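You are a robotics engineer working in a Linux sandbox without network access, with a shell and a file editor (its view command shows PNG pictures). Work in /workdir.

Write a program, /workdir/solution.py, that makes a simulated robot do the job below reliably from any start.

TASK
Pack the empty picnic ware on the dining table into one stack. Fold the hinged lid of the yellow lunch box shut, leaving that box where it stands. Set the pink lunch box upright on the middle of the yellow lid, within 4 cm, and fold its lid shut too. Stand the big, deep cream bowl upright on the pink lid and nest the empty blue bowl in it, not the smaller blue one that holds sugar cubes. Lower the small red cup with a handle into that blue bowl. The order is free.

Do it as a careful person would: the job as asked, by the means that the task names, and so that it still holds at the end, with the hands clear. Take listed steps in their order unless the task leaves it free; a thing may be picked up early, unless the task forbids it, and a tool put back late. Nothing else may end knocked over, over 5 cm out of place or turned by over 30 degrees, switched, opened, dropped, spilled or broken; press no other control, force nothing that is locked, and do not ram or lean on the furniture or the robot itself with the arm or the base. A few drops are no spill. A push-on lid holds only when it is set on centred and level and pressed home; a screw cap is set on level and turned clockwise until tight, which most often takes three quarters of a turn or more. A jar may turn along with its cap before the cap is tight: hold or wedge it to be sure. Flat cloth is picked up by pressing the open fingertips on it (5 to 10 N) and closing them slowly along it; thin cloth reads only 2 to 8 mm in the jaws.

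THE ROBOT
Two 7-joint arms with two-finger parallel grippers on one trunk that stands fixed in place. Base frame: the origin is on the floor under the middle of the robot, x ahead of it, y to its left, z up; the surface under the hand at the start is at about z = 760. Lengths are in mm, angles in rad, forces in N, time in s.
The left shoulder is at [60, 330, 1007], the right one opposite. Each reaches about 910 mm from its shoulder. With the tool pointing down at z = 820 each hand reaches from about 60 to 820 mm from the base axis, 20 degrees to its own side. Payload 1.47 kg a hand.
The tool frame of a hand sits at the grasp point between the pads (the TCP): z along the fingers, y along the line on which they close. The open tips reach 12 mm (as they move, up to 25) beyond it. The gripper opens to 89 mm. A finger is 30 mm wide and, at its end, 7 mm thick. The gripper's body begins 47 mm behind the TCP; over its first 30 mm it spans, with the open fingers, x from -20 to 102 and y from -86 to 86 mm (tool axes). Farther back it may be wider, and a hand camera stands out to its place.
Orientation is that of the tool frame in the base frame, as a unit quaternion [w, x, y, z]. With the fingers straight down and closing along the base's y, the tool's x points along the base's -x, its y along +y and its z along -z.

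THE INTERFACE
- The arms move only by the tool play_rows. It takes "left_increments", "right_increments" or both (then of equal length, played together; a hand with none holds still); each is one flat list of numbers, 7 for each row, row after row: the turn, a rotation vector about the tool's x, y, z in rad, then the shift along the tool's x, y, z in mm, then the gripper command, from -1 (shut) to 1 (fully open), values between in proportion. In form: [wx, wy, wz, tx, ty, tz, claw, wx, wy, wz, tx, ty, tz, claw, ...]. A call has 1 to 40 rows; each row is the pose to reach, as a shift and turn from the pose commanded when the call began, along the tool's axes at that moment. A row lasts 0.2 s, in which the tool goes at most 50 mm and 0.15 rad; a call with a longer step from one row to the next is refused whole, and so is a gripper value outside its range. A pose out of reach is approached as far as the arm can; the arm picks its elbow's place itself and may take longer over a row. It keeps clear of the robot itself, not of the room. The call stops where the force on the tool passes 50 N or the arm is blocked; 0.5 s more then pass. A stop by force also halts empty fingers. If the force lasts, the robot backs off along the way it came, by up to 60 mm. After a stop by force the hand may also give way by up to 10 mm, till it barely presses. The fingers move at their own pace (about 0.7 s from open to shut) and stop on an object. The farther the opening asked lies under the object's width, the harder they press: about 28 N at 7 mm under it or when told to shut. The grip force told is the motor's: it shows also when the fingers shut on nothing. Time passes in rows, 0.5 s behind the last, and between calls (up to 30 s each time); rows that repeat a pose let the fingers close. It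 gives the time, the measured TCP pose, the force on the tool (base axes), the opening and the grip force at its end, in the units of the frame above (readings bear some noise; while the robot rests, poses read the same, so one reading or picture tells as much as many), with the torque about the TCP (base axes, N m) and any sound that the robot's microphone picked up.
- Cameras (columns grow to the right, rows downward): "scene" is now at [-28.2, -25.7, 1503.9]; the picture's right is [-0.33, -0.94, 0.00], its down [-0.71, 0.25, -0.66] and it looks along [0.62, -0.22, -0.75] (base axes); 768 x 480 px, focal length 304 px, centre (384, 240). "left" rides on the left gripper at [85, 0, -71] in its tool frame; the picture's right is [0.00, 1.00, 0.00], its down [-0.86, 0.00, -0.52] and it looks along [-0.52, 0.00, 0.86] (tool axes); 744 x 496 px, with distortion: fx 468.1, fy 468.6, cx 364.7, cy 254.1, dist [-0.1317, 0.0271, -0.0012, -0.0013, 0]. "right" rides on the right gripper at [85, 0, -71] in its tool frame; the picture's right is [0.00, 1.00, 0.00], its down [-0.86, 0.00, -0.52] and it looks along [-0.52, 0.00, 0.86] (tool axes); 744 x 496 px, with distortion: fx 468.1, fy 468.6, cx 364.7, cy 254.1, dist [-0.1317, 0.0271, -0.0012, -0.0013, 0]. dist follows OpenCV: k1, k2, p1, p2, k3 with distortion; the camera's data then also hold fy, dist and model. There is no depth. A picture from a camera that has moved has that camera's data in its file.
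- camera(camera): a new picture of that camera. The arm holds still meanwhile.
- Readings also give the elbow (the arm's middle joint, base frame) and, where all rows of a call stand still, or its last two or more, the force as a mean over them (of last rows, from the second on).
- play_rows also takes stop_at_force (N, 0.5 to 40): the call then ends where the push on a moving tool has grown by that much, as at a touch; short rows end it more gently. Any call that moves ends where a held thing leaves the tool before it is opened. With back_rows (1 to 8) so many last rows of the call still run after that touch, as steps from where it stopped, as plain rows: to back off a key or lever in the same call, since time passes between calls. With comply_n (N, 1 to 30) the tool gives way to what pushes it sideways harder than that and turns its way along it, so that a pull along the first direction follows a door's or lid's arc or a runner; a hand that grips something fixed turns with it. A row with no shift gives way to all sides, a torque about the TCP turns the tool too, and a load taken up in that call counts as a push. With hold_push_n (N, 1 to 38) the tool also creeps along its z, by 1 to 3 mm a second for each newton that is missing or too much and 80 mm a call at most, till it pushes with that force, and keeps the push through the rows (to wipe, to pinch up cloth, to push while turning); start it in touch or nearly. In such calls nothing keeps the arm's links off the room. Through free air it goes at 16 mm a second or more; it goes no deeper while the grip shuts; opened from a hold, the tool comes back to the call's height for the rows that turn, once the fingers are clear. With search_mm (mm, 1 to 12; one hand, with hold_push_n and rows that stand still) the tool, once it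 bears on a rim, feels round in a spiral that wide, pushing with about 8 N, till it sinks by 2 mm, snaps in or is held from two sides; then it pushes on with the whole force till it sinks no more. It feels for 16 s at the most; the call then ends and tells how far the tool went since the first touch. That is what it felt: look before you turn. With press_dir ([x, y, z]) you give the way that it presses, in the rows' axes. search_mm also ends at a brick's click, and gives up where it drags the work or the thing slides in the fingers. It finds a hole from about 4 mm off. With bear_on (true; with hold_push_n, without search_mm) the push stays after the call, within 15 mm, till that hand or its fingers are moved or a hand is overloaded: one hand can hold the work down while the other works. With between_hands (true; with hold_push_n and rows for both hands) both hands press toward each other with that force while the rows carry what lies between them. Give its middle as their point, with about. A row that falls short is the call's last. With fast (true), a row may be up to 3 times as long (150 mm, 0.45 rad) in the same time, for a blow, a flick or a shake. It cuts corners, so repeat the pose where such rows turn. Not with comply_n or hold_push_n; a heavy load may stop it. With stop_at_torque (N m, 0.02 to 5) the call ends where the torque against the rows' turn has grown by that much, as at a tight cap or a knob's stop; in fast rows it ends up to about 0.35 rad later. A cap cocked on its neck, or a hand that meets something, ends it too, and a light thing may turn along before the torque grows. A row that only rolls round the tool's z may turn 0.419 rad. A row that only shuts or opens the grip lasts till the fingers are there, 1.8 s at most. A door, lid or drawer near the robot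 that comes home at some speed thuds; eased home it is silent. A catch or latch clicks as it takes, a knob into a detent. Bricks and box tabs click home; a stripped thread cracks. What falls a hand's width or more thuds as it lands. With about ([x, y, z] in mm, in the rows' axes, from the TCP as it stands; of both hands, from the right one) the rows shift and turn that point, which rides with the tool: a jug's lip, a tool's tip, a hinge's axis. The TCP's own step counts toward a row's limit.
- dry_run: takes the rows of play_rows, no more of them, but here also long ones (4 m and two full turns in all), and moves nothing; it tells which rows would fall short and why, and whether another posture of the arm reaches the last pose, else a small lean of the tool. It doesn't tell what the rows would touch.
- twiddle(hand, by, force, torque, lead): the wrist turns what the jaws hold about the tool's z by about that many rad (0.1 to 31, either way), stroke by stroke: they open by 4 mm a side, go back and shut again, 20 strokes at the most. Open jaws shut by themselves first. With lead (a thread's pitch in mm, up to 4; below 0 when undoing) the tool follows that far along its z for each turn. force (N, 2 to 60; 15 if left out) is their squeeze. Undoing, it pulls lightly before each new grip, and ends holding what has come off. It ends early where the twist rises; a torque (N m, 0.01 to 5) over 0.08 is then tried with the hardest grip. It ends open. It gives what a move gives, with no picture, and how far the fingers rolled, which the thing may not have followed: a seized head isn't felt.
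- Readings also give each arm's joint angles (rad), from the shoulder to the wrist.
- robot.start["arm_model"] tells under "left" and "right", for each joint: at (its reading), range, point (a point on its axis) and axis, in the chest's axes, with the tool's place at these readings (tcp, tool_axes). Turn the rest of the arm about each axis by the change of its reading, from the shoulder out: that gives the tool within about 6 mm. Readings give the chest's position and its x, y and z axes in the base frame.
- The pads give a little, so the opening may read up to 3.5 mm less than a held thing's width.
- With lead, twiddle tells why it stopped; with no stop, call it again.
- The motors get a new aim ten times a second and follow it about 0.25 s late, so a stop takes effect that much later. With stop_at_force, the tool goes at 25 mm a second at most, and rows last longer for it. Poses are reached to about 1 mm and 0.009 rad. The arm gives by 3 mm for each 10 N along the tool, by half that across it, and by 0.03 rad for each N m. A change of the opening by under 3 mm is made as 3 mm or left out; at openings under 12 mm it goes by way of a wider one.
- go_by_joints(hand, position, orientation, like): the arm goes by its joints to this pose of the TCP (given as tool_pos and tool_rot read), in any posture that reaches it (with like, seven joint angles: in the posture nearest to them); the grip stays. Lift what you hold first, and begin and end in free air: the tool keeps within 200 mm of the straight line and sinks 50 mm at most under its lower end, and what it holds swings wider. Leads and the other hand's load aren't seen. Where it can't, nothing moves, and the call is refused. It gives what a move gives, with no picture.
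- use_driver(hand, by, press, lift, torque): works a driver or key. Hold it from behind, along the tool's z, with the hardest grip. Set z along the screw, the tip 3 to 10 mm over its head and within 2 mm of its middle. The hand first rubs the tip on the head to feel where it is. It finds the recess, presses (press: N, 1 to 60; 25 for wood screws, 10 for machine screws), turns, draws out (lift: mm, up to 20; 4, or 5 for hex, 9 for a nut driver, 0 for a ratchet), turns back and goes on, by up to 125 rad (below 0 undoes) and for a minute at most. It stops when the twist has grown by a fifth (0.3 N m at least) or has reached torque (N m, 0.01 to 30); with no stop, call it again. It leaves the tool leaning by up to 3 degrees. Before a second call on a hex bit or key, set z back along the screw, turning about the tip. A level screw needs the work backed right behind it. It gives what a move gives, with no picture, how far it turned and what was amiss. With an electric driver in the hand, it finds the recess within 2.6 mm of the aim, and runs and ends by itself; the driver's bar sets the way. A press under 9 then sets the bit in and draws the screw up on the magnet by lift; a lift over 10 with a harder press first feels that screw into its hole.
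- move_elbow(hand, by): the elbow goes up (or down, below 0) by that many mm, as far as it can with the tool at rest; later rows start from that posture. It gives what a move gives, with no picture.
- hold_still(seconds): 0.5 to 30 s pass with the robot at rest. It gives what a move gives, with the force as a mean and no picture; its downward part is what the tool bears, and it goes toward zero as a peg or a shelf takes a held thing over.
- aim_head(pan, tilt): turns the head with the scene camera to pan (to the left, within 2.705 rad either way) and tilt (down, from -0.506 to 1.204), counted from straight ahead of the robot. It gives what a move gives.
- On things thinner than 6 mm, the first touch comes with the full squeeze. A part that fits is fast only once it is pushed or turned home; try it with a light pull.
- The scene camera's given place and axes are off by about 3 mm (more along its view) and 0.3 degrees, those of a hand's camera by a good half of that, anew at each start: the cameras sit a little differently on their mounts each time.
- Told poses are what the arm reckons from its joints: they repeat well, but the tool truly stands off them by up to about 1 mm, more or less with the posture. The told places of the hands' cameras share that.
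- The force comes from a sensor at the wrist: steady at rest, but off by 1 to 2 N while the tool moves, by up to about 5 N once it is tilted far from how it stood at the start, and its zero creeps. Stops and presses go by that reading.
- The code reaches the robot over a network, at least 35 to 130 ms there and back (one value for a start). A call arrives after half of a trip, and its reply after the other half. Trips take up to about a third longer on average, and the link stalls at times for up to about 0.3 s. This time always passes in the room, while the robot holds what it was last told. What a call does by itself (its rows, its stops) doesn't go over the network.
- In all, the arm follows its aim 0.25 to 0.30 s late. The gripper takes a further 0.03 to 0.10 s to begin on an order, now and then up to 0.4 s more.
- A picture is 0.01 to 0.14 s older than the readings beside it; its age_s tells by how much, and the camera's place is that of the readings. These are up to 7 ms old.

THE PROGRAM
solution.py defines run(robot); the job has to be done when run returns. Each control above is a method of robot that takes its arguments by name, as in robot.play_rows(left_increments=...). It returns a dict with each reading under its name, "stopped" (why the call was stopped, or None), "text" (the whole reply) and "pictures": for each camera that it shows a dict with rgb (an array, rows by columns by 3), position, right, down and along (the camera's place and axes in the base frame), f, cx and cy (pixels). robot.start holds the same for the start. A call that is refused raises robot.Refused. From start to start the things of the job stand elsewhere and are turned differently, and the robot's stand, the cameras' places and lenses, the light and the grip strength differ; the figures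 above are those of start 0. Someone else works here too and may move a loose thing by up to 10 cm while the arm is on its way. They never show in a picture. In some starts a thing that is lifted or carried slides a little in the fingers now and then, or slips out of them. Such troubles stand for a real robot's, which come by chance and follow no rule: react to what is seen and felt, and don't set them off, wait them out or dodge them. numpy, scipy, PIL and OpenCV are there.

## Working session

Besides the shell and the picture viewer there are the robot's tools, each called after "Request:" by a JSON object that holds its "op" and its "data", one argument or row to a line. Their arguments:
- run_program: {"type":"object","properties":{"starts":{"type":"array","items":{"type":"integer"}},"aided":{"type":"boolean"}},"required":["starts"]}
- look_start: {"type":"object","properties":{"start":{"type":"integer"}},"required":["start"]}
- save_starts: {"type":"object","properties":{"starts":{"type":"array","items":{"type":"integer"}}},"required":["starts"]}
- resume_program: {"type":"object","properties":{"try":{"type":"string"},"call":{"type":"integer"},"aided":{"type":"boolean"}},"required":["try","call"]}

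Start 0 reads:
t: 0.0
left_tool_pos: [384.9, 68.4, 1216.8]
left_tool_rot: [-0.001, 0.001, 1.0, 0.0]
left_ft_force: [0.0, 0.0, 0.0]
left_ft_torque: [0.0, 0.0, 0.0]
left_finger_gap: 88.8
left_finger_force: 0.1
left_joint angles: [0.623, -0.079, 0.051, 1.396, 0.005, 1.824, -2.47]
left_elbow: [82.0, 311.0, 1303.1]
right_tool_pos: [340.3, -194.6, 1221.5]
right_tool_rot: [0.0, 0.0, 1.0, 0.0]
right_ft_force: [0.0, 0.0, 0.0]
right_ft_torque: [0.0, 0.0, 0.0]
right_finger_gap: 88.8
right_finger_force: 0.1
right_joint angles: [1.154, -0.487, -0.431, 1.693, -0.208, 1.89, -2.442]
right_elbow: [41.9, -426.0, 1287.9]
chest position: [-0.1, -0.1, 1007.0]
chest axes: [[1.0, 0.0004, 0.0], [-0.0004, 1.0, 0.0], [0.0, 0.0, 1.0]]
head pan, tilt: [-0.333, 0.85]
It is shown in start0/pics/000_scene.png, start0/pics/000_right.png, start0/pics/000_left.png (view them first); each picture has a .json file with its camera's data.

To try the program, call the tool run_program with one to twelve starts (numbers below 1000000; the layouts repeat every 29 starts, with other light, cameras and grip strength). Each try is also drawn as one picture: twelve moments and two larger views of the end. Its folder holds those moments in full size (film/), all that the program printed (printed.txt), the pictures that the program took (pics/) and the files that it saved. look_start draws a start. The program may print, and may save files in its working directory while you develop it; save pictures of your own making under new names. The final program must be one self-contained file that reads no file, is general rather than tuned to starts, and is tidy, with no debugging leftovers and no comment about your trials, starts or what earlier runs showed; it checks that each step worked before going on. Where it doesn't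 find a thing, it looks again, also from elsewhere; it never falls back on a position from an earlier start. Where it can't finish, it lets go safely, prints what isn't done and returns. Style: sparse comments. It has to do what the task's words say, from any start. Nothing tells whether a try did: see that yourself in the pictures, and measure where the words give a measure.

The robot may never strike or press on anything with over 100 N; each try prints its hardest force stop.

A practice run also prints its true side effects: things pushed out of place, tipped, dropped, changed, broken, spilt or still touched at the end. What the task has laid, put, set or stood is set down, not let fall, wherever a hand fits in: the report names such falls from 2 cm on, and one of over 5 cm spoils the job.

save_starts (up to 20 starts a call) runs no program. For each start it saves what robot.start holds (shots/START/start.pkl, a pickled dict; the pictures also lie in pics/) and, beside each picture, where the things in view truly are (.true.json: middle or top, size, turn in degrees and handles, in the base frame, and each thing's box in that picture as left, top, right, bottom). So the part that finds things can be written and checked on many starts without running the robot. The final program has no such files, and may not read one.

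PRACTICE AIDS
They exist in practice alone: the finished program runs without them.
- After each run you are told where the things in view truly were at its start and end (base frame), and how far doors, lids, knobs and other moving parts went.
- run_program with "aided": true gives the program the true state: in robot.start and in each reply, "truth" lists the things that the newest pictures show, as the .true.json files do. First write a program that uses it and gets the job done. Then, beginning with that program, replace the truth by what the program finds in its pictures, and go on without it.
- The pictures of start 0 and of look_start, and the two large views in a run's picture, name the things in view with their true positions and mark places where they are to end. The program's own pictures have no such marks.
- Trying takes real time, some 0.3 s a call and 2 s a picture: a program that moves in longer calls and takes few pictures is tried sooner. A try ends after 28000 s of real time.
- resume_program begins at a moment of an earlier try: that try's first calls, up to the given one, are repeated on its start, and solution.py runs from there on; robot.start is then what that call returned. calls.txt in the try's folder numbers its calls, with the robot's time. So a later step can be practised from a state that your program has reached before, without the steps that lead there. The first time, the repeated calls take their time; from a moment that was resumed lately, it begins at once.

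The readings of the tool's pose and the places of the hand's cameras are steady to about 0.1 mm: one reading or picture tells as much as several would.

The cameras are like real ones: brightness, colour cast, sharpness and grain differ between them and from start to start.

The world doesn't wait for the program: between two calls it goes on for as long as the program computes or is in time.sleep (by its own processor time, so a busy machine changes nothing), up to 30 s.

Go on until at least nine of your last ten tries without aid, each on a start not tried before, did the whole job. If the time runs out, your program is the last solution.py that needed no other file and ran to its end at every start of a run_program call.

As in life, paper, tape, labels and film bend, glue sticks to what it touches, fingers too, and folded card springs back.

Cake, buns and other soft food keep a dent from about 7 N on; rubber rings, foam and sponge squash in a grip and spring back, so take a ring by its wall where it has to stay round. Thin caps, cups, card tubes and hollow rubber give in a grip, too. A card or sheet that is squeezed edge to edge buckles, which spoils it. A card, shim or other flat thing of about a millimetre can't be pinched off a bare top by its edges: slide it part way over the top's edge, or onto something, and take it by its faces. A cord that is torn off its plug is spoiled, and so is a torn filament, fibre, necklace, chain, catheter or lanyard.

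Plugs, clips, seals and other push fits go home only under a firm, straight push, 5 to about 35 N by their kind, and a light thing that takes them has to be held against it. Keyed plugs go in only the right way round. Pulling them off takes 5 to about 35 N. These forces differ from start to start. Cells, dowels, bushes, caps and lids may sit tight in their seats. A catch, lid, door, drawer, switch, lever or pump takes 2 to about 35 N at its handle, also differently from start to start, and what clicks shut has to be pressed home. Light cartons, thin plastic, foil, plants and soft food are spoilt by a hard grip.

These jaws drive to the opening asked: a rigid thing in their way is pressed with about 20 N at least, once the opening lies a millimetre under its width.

```bash
cd /workdir; ls -laR . | head -50; cat start0/pics/*.json; nproc; free -g; python3 -c "import cv2,scipy,numpy;print(cv2.__version__,scipy.__version__,numpy.__version__)"; pip list 2>/dev/null | head -80
```

```text
.:
total 16
drwxr-xr-x  4 agent agent 4096 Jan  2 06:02 .
drwxr-xr-x 22 root  root  4096 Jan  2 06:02 ..
drwxr-xr-x  2 agent agent 4096 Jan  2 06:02 pics
drwxr-xr-x  3 agent agent 4096 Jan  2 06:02 start0

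./pics:
total 8
drwxr-xr-x 2 agent agent 4096 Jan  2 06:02 .
drwxr-xr-x 4 agent agent 4096 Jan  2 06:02 ..

./start0:
total 12
drwxr-xr-x 3 agent agent 4096 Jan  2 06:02 .
drwxr-xr-x 4 agent agent 4096 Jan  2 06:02 ..
drwxr-xr-x 2 agent agent 4096 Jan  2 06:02 pics

./start0/pics:
total 1552
drwxr-xr-x 2 agent agent   4096 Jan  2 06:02 .
drwxr-xr-x 3 agent agent   4096 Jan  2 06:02 ..
-rw-r--r-- 1 agent agent    274 Jan  1  1970 000_left.json
-rw-r--r-- 1 agent agent 515841 Jan  1  1970 000_left.png
-rw-r--r-- 1 agent agent    275 Jan  1  1970 000_right.json
-rw-r--r-- 1 agent agent 449455 Jan  1  1970 000_right.png
-rw-r--r-- 1 agent agent    196 Jan  1  1970 000_scene.json
-rw-r--r-- 1 agent agent 598030 Jan  1  1970 000_scene.png
{"position": [300.0, 69.0, 1286.8], "right": [-0.0001, 1.0, -0.0007], "down": [0.8575, 0.0004, 0.5145], "along": [0.5145, -0.0006, -0.8575], "f": 468.1, "cx": 364.7, "cy": 254.1, "fy": 468.6, "dist": [-0.1317, 0.0271, -0.0012, -0.0013, 0], "model": "radial", "age_s": 0.046}{"position": [255.8, -194.2, 1291.6], "right": [-0.0022, 1.0, -0.0009], "down": [0.8564, 0.0024, 0.5163], "along": [0.5163, 0.0003, -0.8564], "f": 468.1, "cx": 364.7, "cy": 254.1, "fy": 468.6, "dist": [-0.1317, 0.0271, -0.0012, -0.0013, 0], "model": "radial", "age_s": 0.032}{"position": [-28.2, -25.7, 1503.9], "right": [-0.3273, -0.9449, 0.0], "down": [-0.7098, 0.2458, -0.6601], "along": [0.6238, -0.216, -0.7512], "f": 304.4, "cx": 384.0, "cy": 240.0, "age_s": 0.029}2
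               total        used        free      shared  buff/cache   available
Mem:               3           0           3           0           0           3
Swap:              0           0           0
4.12.0 1.16.1 2.3.5
```

View /workdir/start0/pics/000_scene.png

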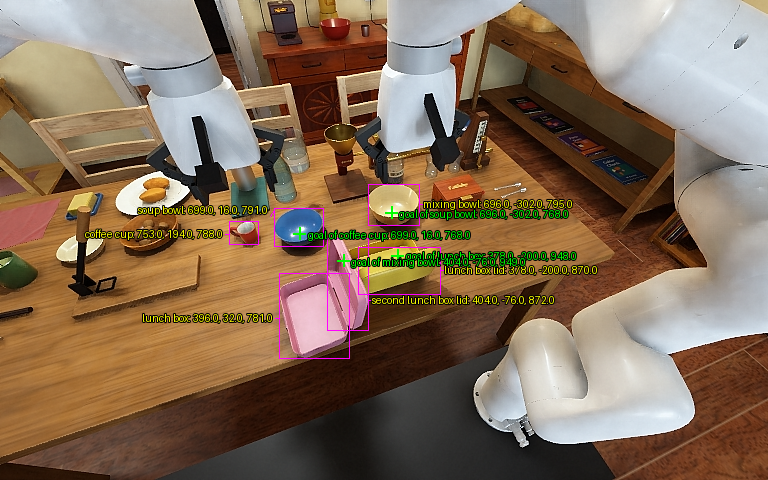

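View /workdir/start0/pics/000_right.png

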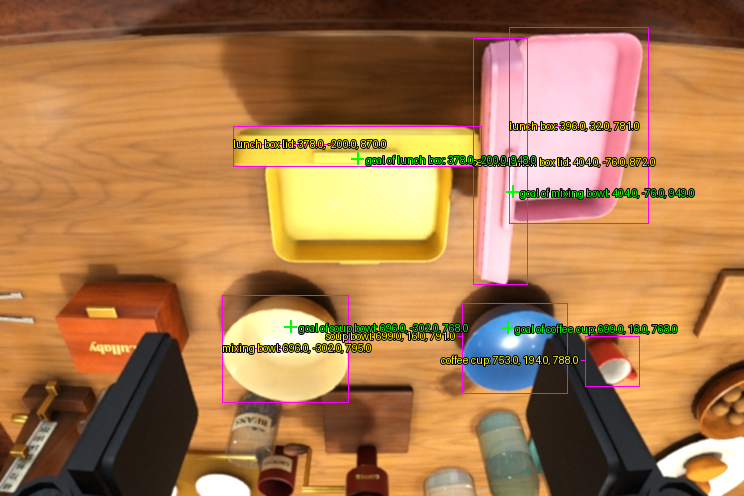

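View /workdir/start0/pics/000_left.png

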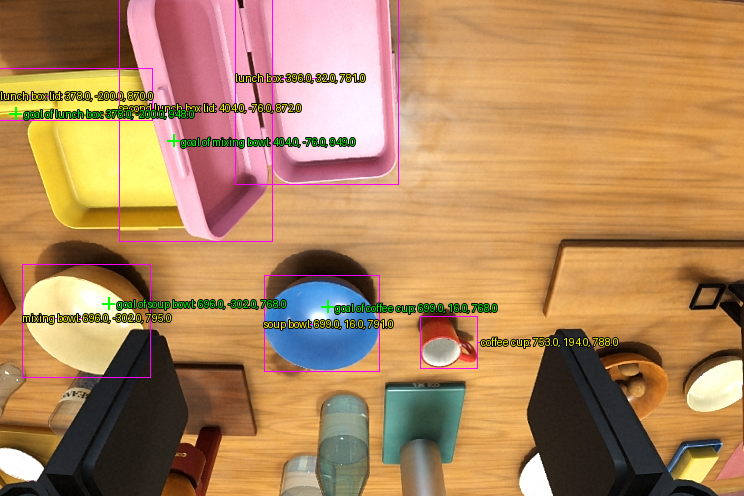

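Request:
{"op": "save_starts", "data": {
  "starts": [0,1,2,3,4,5,6,7,8,9,10,11,12,13,14,15,16,17,18,19]
}}

```text
shots/0: start.pkl, pics/000_scene.true.json, pics/000_right.true.json, pics/000_left.true.json
shots/1: start.pkl, pics/000_scene.true.json, pics/000_right.true.json, pics/000_left.true.json
shots/2: start.pkl, pics/000_scene.true.json, pics/000_right.true.json, pics/000_left.true.json
shots/3: start.pkl, pics/000_scene.true.json, pics/000_right.true.json, pics/000_left.true.json
shots/4: start.pkl, pics/000_scene.true.json, pics/000_right.true.json, pics/000_left.true.json
shots/5: start.pkl, pics/000_scene.true.json, pics/000_right.true.json, pics/000_left.true.json
shots/6: start.pkl, pics/000_scene.true.json, pics/000_right.true.json, pics/000_left.true.json
shots/7: start.pkl, pics/000_scene.true.json, pics/000_right.true.json, pics/000_left.true.json
shots/8: start.pkl, pics/000_scene.true.json, pics/000_right.true.json, pics/000_left.true.json
shots/9: start.pkl, pics/000_scene.true.json, pics/000_right.true.json, pics/000_left.true.json
shots/10: start.pkl, pics/000_scene.true.json, pics/000_right.true.json, pics/000_left.true.json
shots/11: start.pkl, pics/000_scene.true.json, pics/000_right.true.json, pics/000_left.true.json
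shots/12: start.pkl, pics/000_scene.true.json, pics/000_right.true.json, pics/000_left.true.json
shots/13: start.pkl, pics/000_scene.true.json, pics/000_right.true.json, pics/000_left.true.json
shots/14: start.pkl, pics/000_scene.true.json, pics/000_right.true.json, pics/000_left.true.json
shots/15: start.pkl, pics/000_scene.true.json, pics/000_right.true.json, pics/000_left.true.json
shots/16: start.pkl, pics/000_scene.true.json, pics/000_right.true.json, pics/000_left.true.json
shots/17: start.pkl, pics/000_scene.true.json, pics/000_right.true.json, pics/000_left.true.json
shots/18: start.pkl, pics/000_scene.true.json, pics/000_right.true.json, pics/000_left.true.json
shots/19: start.pkl, pics/000_scene.true.json, pics/000_right.true.json, pics/000_left.true.json
```

Request:
{"op": "save_starts", "data": {
  "starts": [20,21,22,23,24,25,26,27,28,29,30,31,32,33,34,35,36,37,38,39]
}}

```text
shots/20: start.pkl, pics/000_scene.true.json, pics/000_right.true.json, pics/000_left.true.json
shots/21: start.pkl, pics/000_scene.true.json, pics/000_right.true.json, pics/000_left.true.json
shots/22: start.pkl, pics/000_scene.true.json, pics/000_right.true.json, pics/000_left.true.json
shots/23: start.pkl, pics/000_scene.true.json, pics/000_right.true.json, pics/000_left.true.json
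shots/24: start.pkl, pics/000_scene.true.json, pics/000_right.true.json, pics/000_left.true.json
shots/25: start.pkl, pics/000_scene.true.json, pics/000_right.true.json, pics/000_left.true.json
shots/26: start.pkl, pics/000_scene.true.json, pics/000_right.true.json, pics/000_left.true.json
shots/27: start.pkl, pics/000_scene.true.json, pics/000_right.true.json, pics/000_left.true.json
shots/28: start.pkl, pics/000_scene.true.json, pics/000_right.true.json, pics/000_left.true.json
shots/29: start.pkl, pics/000_scene.true.json, pics/000_right.true.json, pics/000_left.true.json
shots/30: start.pkl, pics/000_scene.true.json, pics/000_right.true.json, pics/000_left.true.json
shots/31: start.pkl, pics/000_scene.true.json, pics/000_right.true.json, pics/000_left.true.json
shots/32: start.pkl, pics/000_scene.true.json, pics/000_right.true.json, pics/000_left.true.json
shots/33: start.pkl, pics/000_scene.true.json, pics/000_right.true.json, pics/000_left.true.json
shots/34: start.pkl, pics/000_scene.true.json, pics/000_right.true.json, pics/000_left.true.json
shots/35: start.pkl, pics/000_scene.true.json, pics/000_right.true.json, pics/000_left.true.json
shots/36: start.pkl, pics/000_scene.true.json, pics/000_right.true.json, pics/000_left.true.json
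shots/37: start.pkl, pics/000_scene.true.json, pics/000_right.true.json, pics/000_left.true.json
shots/38: start.pkl, pics/000_scene.true.json, pics/000_right.true.json, pics/000_left.true.json
shots/39: start.pkl, pics/000_scene.true.json, pics/000_right.true.json, pics/000_left.true.json
```

```bash
cd /workdir; ls shots/0 shots/0/pics; cat shots/0/pics/*.true.json; python3 -c "
import pickle,pprint
d=pickle.load(open('shots/0/start.pkl','rb'))
for k,v in d.items():
    if k=='pictures':
        for c,p in v.items(): print(c,{kk:(vv if kk!='rgb' else vv.shape) for kk,vv in p.items()})
    else: print(k, repr(v))
"
```

```text
shots/0:
pics
start.pkl

shots/0/pics:
000_left.json
000_left.png
000_left.true.json
000_right.json
000_right.png
000_right.true.json
000_scene.json
000_scene.png
000_scene.true.json
{"time_s": 0.0, "things": [{"name": "lunch box lid", "centre": [378.0, -200.0, 870.0], "handles": [[376.0, -200.0, 941.0]], "moves": "turns", "axis": [0.0, -1.0, 0.0], "pivot": [419.0, -200.0, 804.0], "now": 105.0, "shut_open": [0.0, 105.0], "box": [-29, 68, 152, 120]}, {"name": "lunch box", "centre": [396.0, 32.0, 781.0], "size": [210.0, 138.0, 43.0], "yaw": -176.0, "tilt": 0, "foot_top_z": [760.0, 803.0], "box": [235, -26, 398, 184]}, {"name": "second lunch box lid", "centre": [404.0, -76.0, 872.0], "handles": [[404.0, -75.0, 943.0]], "moves": "turns", "axis": [1.0, 0.08, 0.0], "pivot": [401.0, -39.0, 804.0], "now": 102.5, "shut_open": [0.0, 105.0], "box": [119, -22, 272, 241]}, {"name": "mixing bowl", "centre": [696.0, -302.0, 795.0], "size": [170.0, 166.0, 71.0], "yaw": 3.0, "tilt": 0, "foot_top_z": [760.0, 831.0], "box": [22, 264, 150, 377]}, {"name": "soup bowl", "centre": [699.0, 16.0, 791.0], "size": [150.0, 146.0, 61.0], "yaw": -53.0, "tilt": 0, "foot_top_z":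 [760.0, 821.0], "box": [264, 275, 379, 371]}, {"name": "coffee cup", "centre": [753.0, 194.0, 788.0], "size": [95.0, 57.0, 55.0], "yaw": 63.0, "tilt": 0, "foot_top_z": [760.0, 815.0], "handles": [[772.0, 230.0, 791.0]], "box": [420, 316, 477, 368]}]}{"time_s": 0.0, "things": [{"name": "lunch box lid", "centre": [378.0, -200.0, 870.0], "handles": [[376.0, -200.0, 941.0]], "moves": "turns", "axis": [0.0, -1.0, 0.0], "pivot": [419.0, -200.0, 804.0], "now": 105.0, "shut_open": [0.0, 105.0], "box": [233, 126, 481, 166]}, {"name": "lunch box", "centre": [396.0, 32.0, 781.0], "size": [210.0, 138.0, 43.0], "yaw": -176.0, "tilt": 0, "foot_top_z": [760.0, 803.0], "box": [509, 27, 648, 223]}, {"name": "second lunch box lid", "centre": [404.0, -76.0, 872.0], "handles": [[404.0, -75.0, 943.0]], "moves": "turns", "axis": [1.0, 0.08, 0.0], "pivot": [401.0, -39.0, 804.0], "now": 102.5, "shut_open": [0.0, 105.0], "box": [473, 38, 527, 284]}, {"name": "mixing bowl", "centre": [696.0, -302.0, 795.0], "size": [170.0, 166.0, 71.0], "yaw": 3.0, "tilt": 0, "foot_top_z": [760.0, 831.0], "box": [222, 295, 348, 402]}, {"name": "soup bowl", "centre": [699.0, 16.0, 791.0], "size": [150.0, 146.0, 61.0], "yaw": -53.0, "tilt": 0, "foot_top_z": [760.0, 821.0], "box": [462, 303, 567, 393]}, {"name": "coffee cup", "centre": [753.0, 194.0, 788.0], "size": [95.0, 57.0, 55.0], "yaw": 63.0, "tilt": 0, "foot_top_z": [760.0, 815.0], "handles": [[772.0, 230.0, 791.0]], "box": [585, 336, 639, 386]}]}{"time_s": 0.0, "things": [{"name": "lunch box lid", "centre": [378.0, -200.0, 870.0], "handles": [[376.0, -200.0, 941.0]], "moves": "turns", "axis": [0.0, -1.0, 0.0], "pivot": [419.0, -200.0, 804.0], "now": 105.0, "shut_open": [0.0, 105.0], "box": [358, 247, 440, 294]}, {"name": "lunch box", "centre": [396.0, 32.0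, 781.0], "size": [210.0, 138.0, 43.0], "yaw": -176.0, "tilt": 0, "foot_top_z": [760.0, 803.0], "box": [279, 273, 349, 358]}, {"name": "second lunch box lid", "centre": [404.0, -76.0, 872.0], "handles": [[404.0, -75.0, 943.0]], "moves": "turns", "axis": [1.0, 0.08, 0.0], "pivot": [401.0, -39.0, 804.0], "now": 102.5, "shut_open": [0.0, 105.0], "box": [327, 238, 368, 330]}, {"name": "mixing bowl", "centre": [696.0, -302.0, 795.0], "size": [170.0, 166.0, 71.0], "yaw": 3.0, "tilt": 0, "foot_top_z": [760.0, 831.0], "box": [368, 184, 419, 225]}, {"name": "soup bowl", "centre": [699.0, 16.0, 791.0], "size": [150.0, 146.0, 61.0], "yaw": -53.0, "tilt": 0, "foot_top_z": [760.0, 821.0], "box": [274, 208, 323, 246]}, {"name": "coffee cup", "centre": [753.0, 194.0, 788.0], "size": [95.0, 57.0, 55.0], "yaw": 63.0, "tilt": 0, "foot_top_z": [760.0, 815.0], "handles": [[772.0, 230.0, 791.0]], "box": [229, 221, 258, 244]}]}stopped None
text 't: 0.0\nleft_tool_pos: [384.9, 68.4, 1216.8]\nleft_tool_rot: [-0.001, 0.001, 1.0, 0.0]\nleft_ft_force: [0.0, 0.0, 0.0]\nleft_ft_torque: [0.0, 0.0, 0.0]\nleft_finger_gap: 88.8\nleft_finger_force: 0.1\nleft_joint angles: [0.623, -0.079, 0.051, 1.396, 0.005, 1.824, -2.47]\nleft_elbow: [82.0, 311.0, 1303.1]\nright_tool_pos: [340.3, -194.6, 1221.5]\nright_tool_rot: [0.0, 0.0, 1.0, 0.0]\nright_ft_force: [0.0, 0.0, 0.0]\nright_ft_torque: [0.0, 0.0, 0.0]\nright_finger_gap: 88.8\nright_finger_force: 0.1\nright_joint angles: [1.154, -0.487, -0.431, 1.693, -0.208, 1.89, -2.442]\nright_elbow: [41.9, -426.0, 1287.9]\nchest position: [-0.1, -0.1, 1007.0]\nchest axes: [[1.0, 0.0004, 0.0], [-0.0004, 1.0, 0.0], [0.0, 0.0, 1.0]]\nhead pan, tilt: [-0.333, 0.85]'
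t 0.0
left_tool_pos [384.9, 68.4, 1216.8]
left_tool_rot [-0.001, 0.001, 1.0, 0.0]
left_ft_force [0.0, 0.0, 0.0]
left_ft_torque [0.0, 0.0, 0.0]
left_finger_gap 88.8
left_finger_force 0.1
left_joint angles [0.623, -0.079, 0.051, 1.396, 0.005, 1.824, -2.47]
left_elbow [82.0, 311.0, 1303.1]
right_tool_pos [340.3, -194.6, 1221.5]
right_tool_rot [0.0, 0.0, 1.0, 0.0]
right_ft_force [0.0, 0.0, 0.0]
right_ft_torque [0.0, 0.0, 0.0]
right_finger_gap 88.8
right_finger_force 0.1
right_joint angles [1.154, -0.487, -0.431, 1.693, -0.208, 1.89, -2.442]
right_elbow [41.9, -426.0, 1287.9]
chest position [-0.1, -0.1, 1007.0]
chest axes [[1.0, 0.0004, 0.0], [-0.0004, 1.0, 0.0], [0.0, 0.0, 1.0]]
head pan, tilt [-0.333, 0.85]
scene {'position': array([ -28.2,  -25.7, 1503.9]), 'right': array([-0.3273, -0.9449,  0.    ]), 'down': array([-0.7098,  0.2458, -0.6601]), 'along': array([ 0.6238, -0.216 , -0.7512]), 'f': 304.4, 'cx': 384.0, 'cy': 240.0, 'age_s': 0.029, 'rgb': (480, 768, 3)}
right {'position': array([ 255.8, -194.2, 1291.6]), 'right': array([-2.2e-03,  1.0e+00, -9.0e-04]), 'down': array([0.8564, 0.0024, 0.5163]), 'along': array([ 5.163e-01,  3.000e-04, -8.564e-01]), 'f': 468.1, 'cx': 364.7, 'cy': 254.1, 'fy': 468.6, 'dist': array([-0.1317,  0.0271, -0.0012, -0.0013,  0.    ]), 'model': 'radial', 'age_s': 0.032, 'rgb': (496, 744, 3)}
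left {'position': array([ 300. ,   69. , 1286.8]), 'right': array([-1.e-04,  1.e+00, -7.e-04]), 'down': array([8.575e-01, 4.000e-04, 5.145e-01]), 'along': array([ 5.145e-01, -6.000e-04, -8.575e-01]), 'f': 468.1, 'cx': 364.7, 'cy': 254.1, 'fy': 468.6, 'dist': array([-0.1317,  0.0271, -0.0012, -0.0013,  0.    ]), 'model': 'radial', 'age_s': 0.046, 'rgb': (496, 744, 3)}
arm_model {'left': {'at': [0.62256, -0.07871, 0.05061, 1.39696, 0.00471, 1.82439, -2.46947], 'range': [[-3.05433, 3.05433], [-2.02458, 2.05949], [-3.05433, 3.05433], [-0.05236, 3.15905], [-3.05433, 3.05433], [-1.65806, 3.10669], [-3.05433, 3.05433]], 'point': [[60.0, 330.0, 0.0], [60.0, 330.0, 0.0], [41.3, 343.4, 292.1], [82.2, 310.8, 296.2], [326.0, 115.6, 456.8], [326.0, 115.6, 456.8], [385.3, 68.2, 359.7]], 'axis': [[0.0, 0.0, -1.0], [0.5831, 0.8124, 0.0], [0.0638, -0.0458, -0.9969], [0.6233, 0.782, 0.004], [-0.7566, 0.6043, -0.2497], [0.6242, 0.7813, -0.0006], [0.0013, -0.0003, 1.0]], 'slides': [False, False, False, False, False, False, False], 'tcp': [385.1, 68.3, 209.9], 'tool_axes': [[-1.0, 0.002, 0.0013], [0.002, 1.0, 0.0003], [-0.0013, 0.0003, -1.0]]}, 'right': {'at': [1.15296, -0.48695, -0.43092, 1.6921, -0.20822, 1.89106, -2.44119], 'range': [[-3.05433, 3.05433], [-2.02458, 2.05949], [-3.05433, 3.05433], [-0.05236, 3.15905], [-3.05433, 3.05433], [-1.65806, 3.10669], [-3.05433, 3.05433]], 'point': [[60.0, -330.0, 0.0], [60.0, -330.0, 0.0], [4.4, -455.3, 258.9], [41.5, -425.7, 281.3], [282.0, -243.7, 461.2], [282.0, -243.7, 461.2], [340.2, -194.7, 364.2]], 'axis': [[0.0, 0.0, 1.0], [-0.914, 0.4057, 0.0], [-0.1898, -0.4277, 0.8838], [-0.6806, 0.7061, 0.1955], [0.7254, 0.612, 0.3151], [-0.6447, 0.7644, -0.0007], [0.0007, -0.0003, -1.0]], 'slides': [False, False, False, False, False, False, False], 'tcp':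 [340.3, -194.8, 214.4], 'tool_axes': [[-1.0, -0.0002, -0.0007], [-0.0002, 1.0, -0.0003], [0.0007, -0.0003, -1.0]]}}
```

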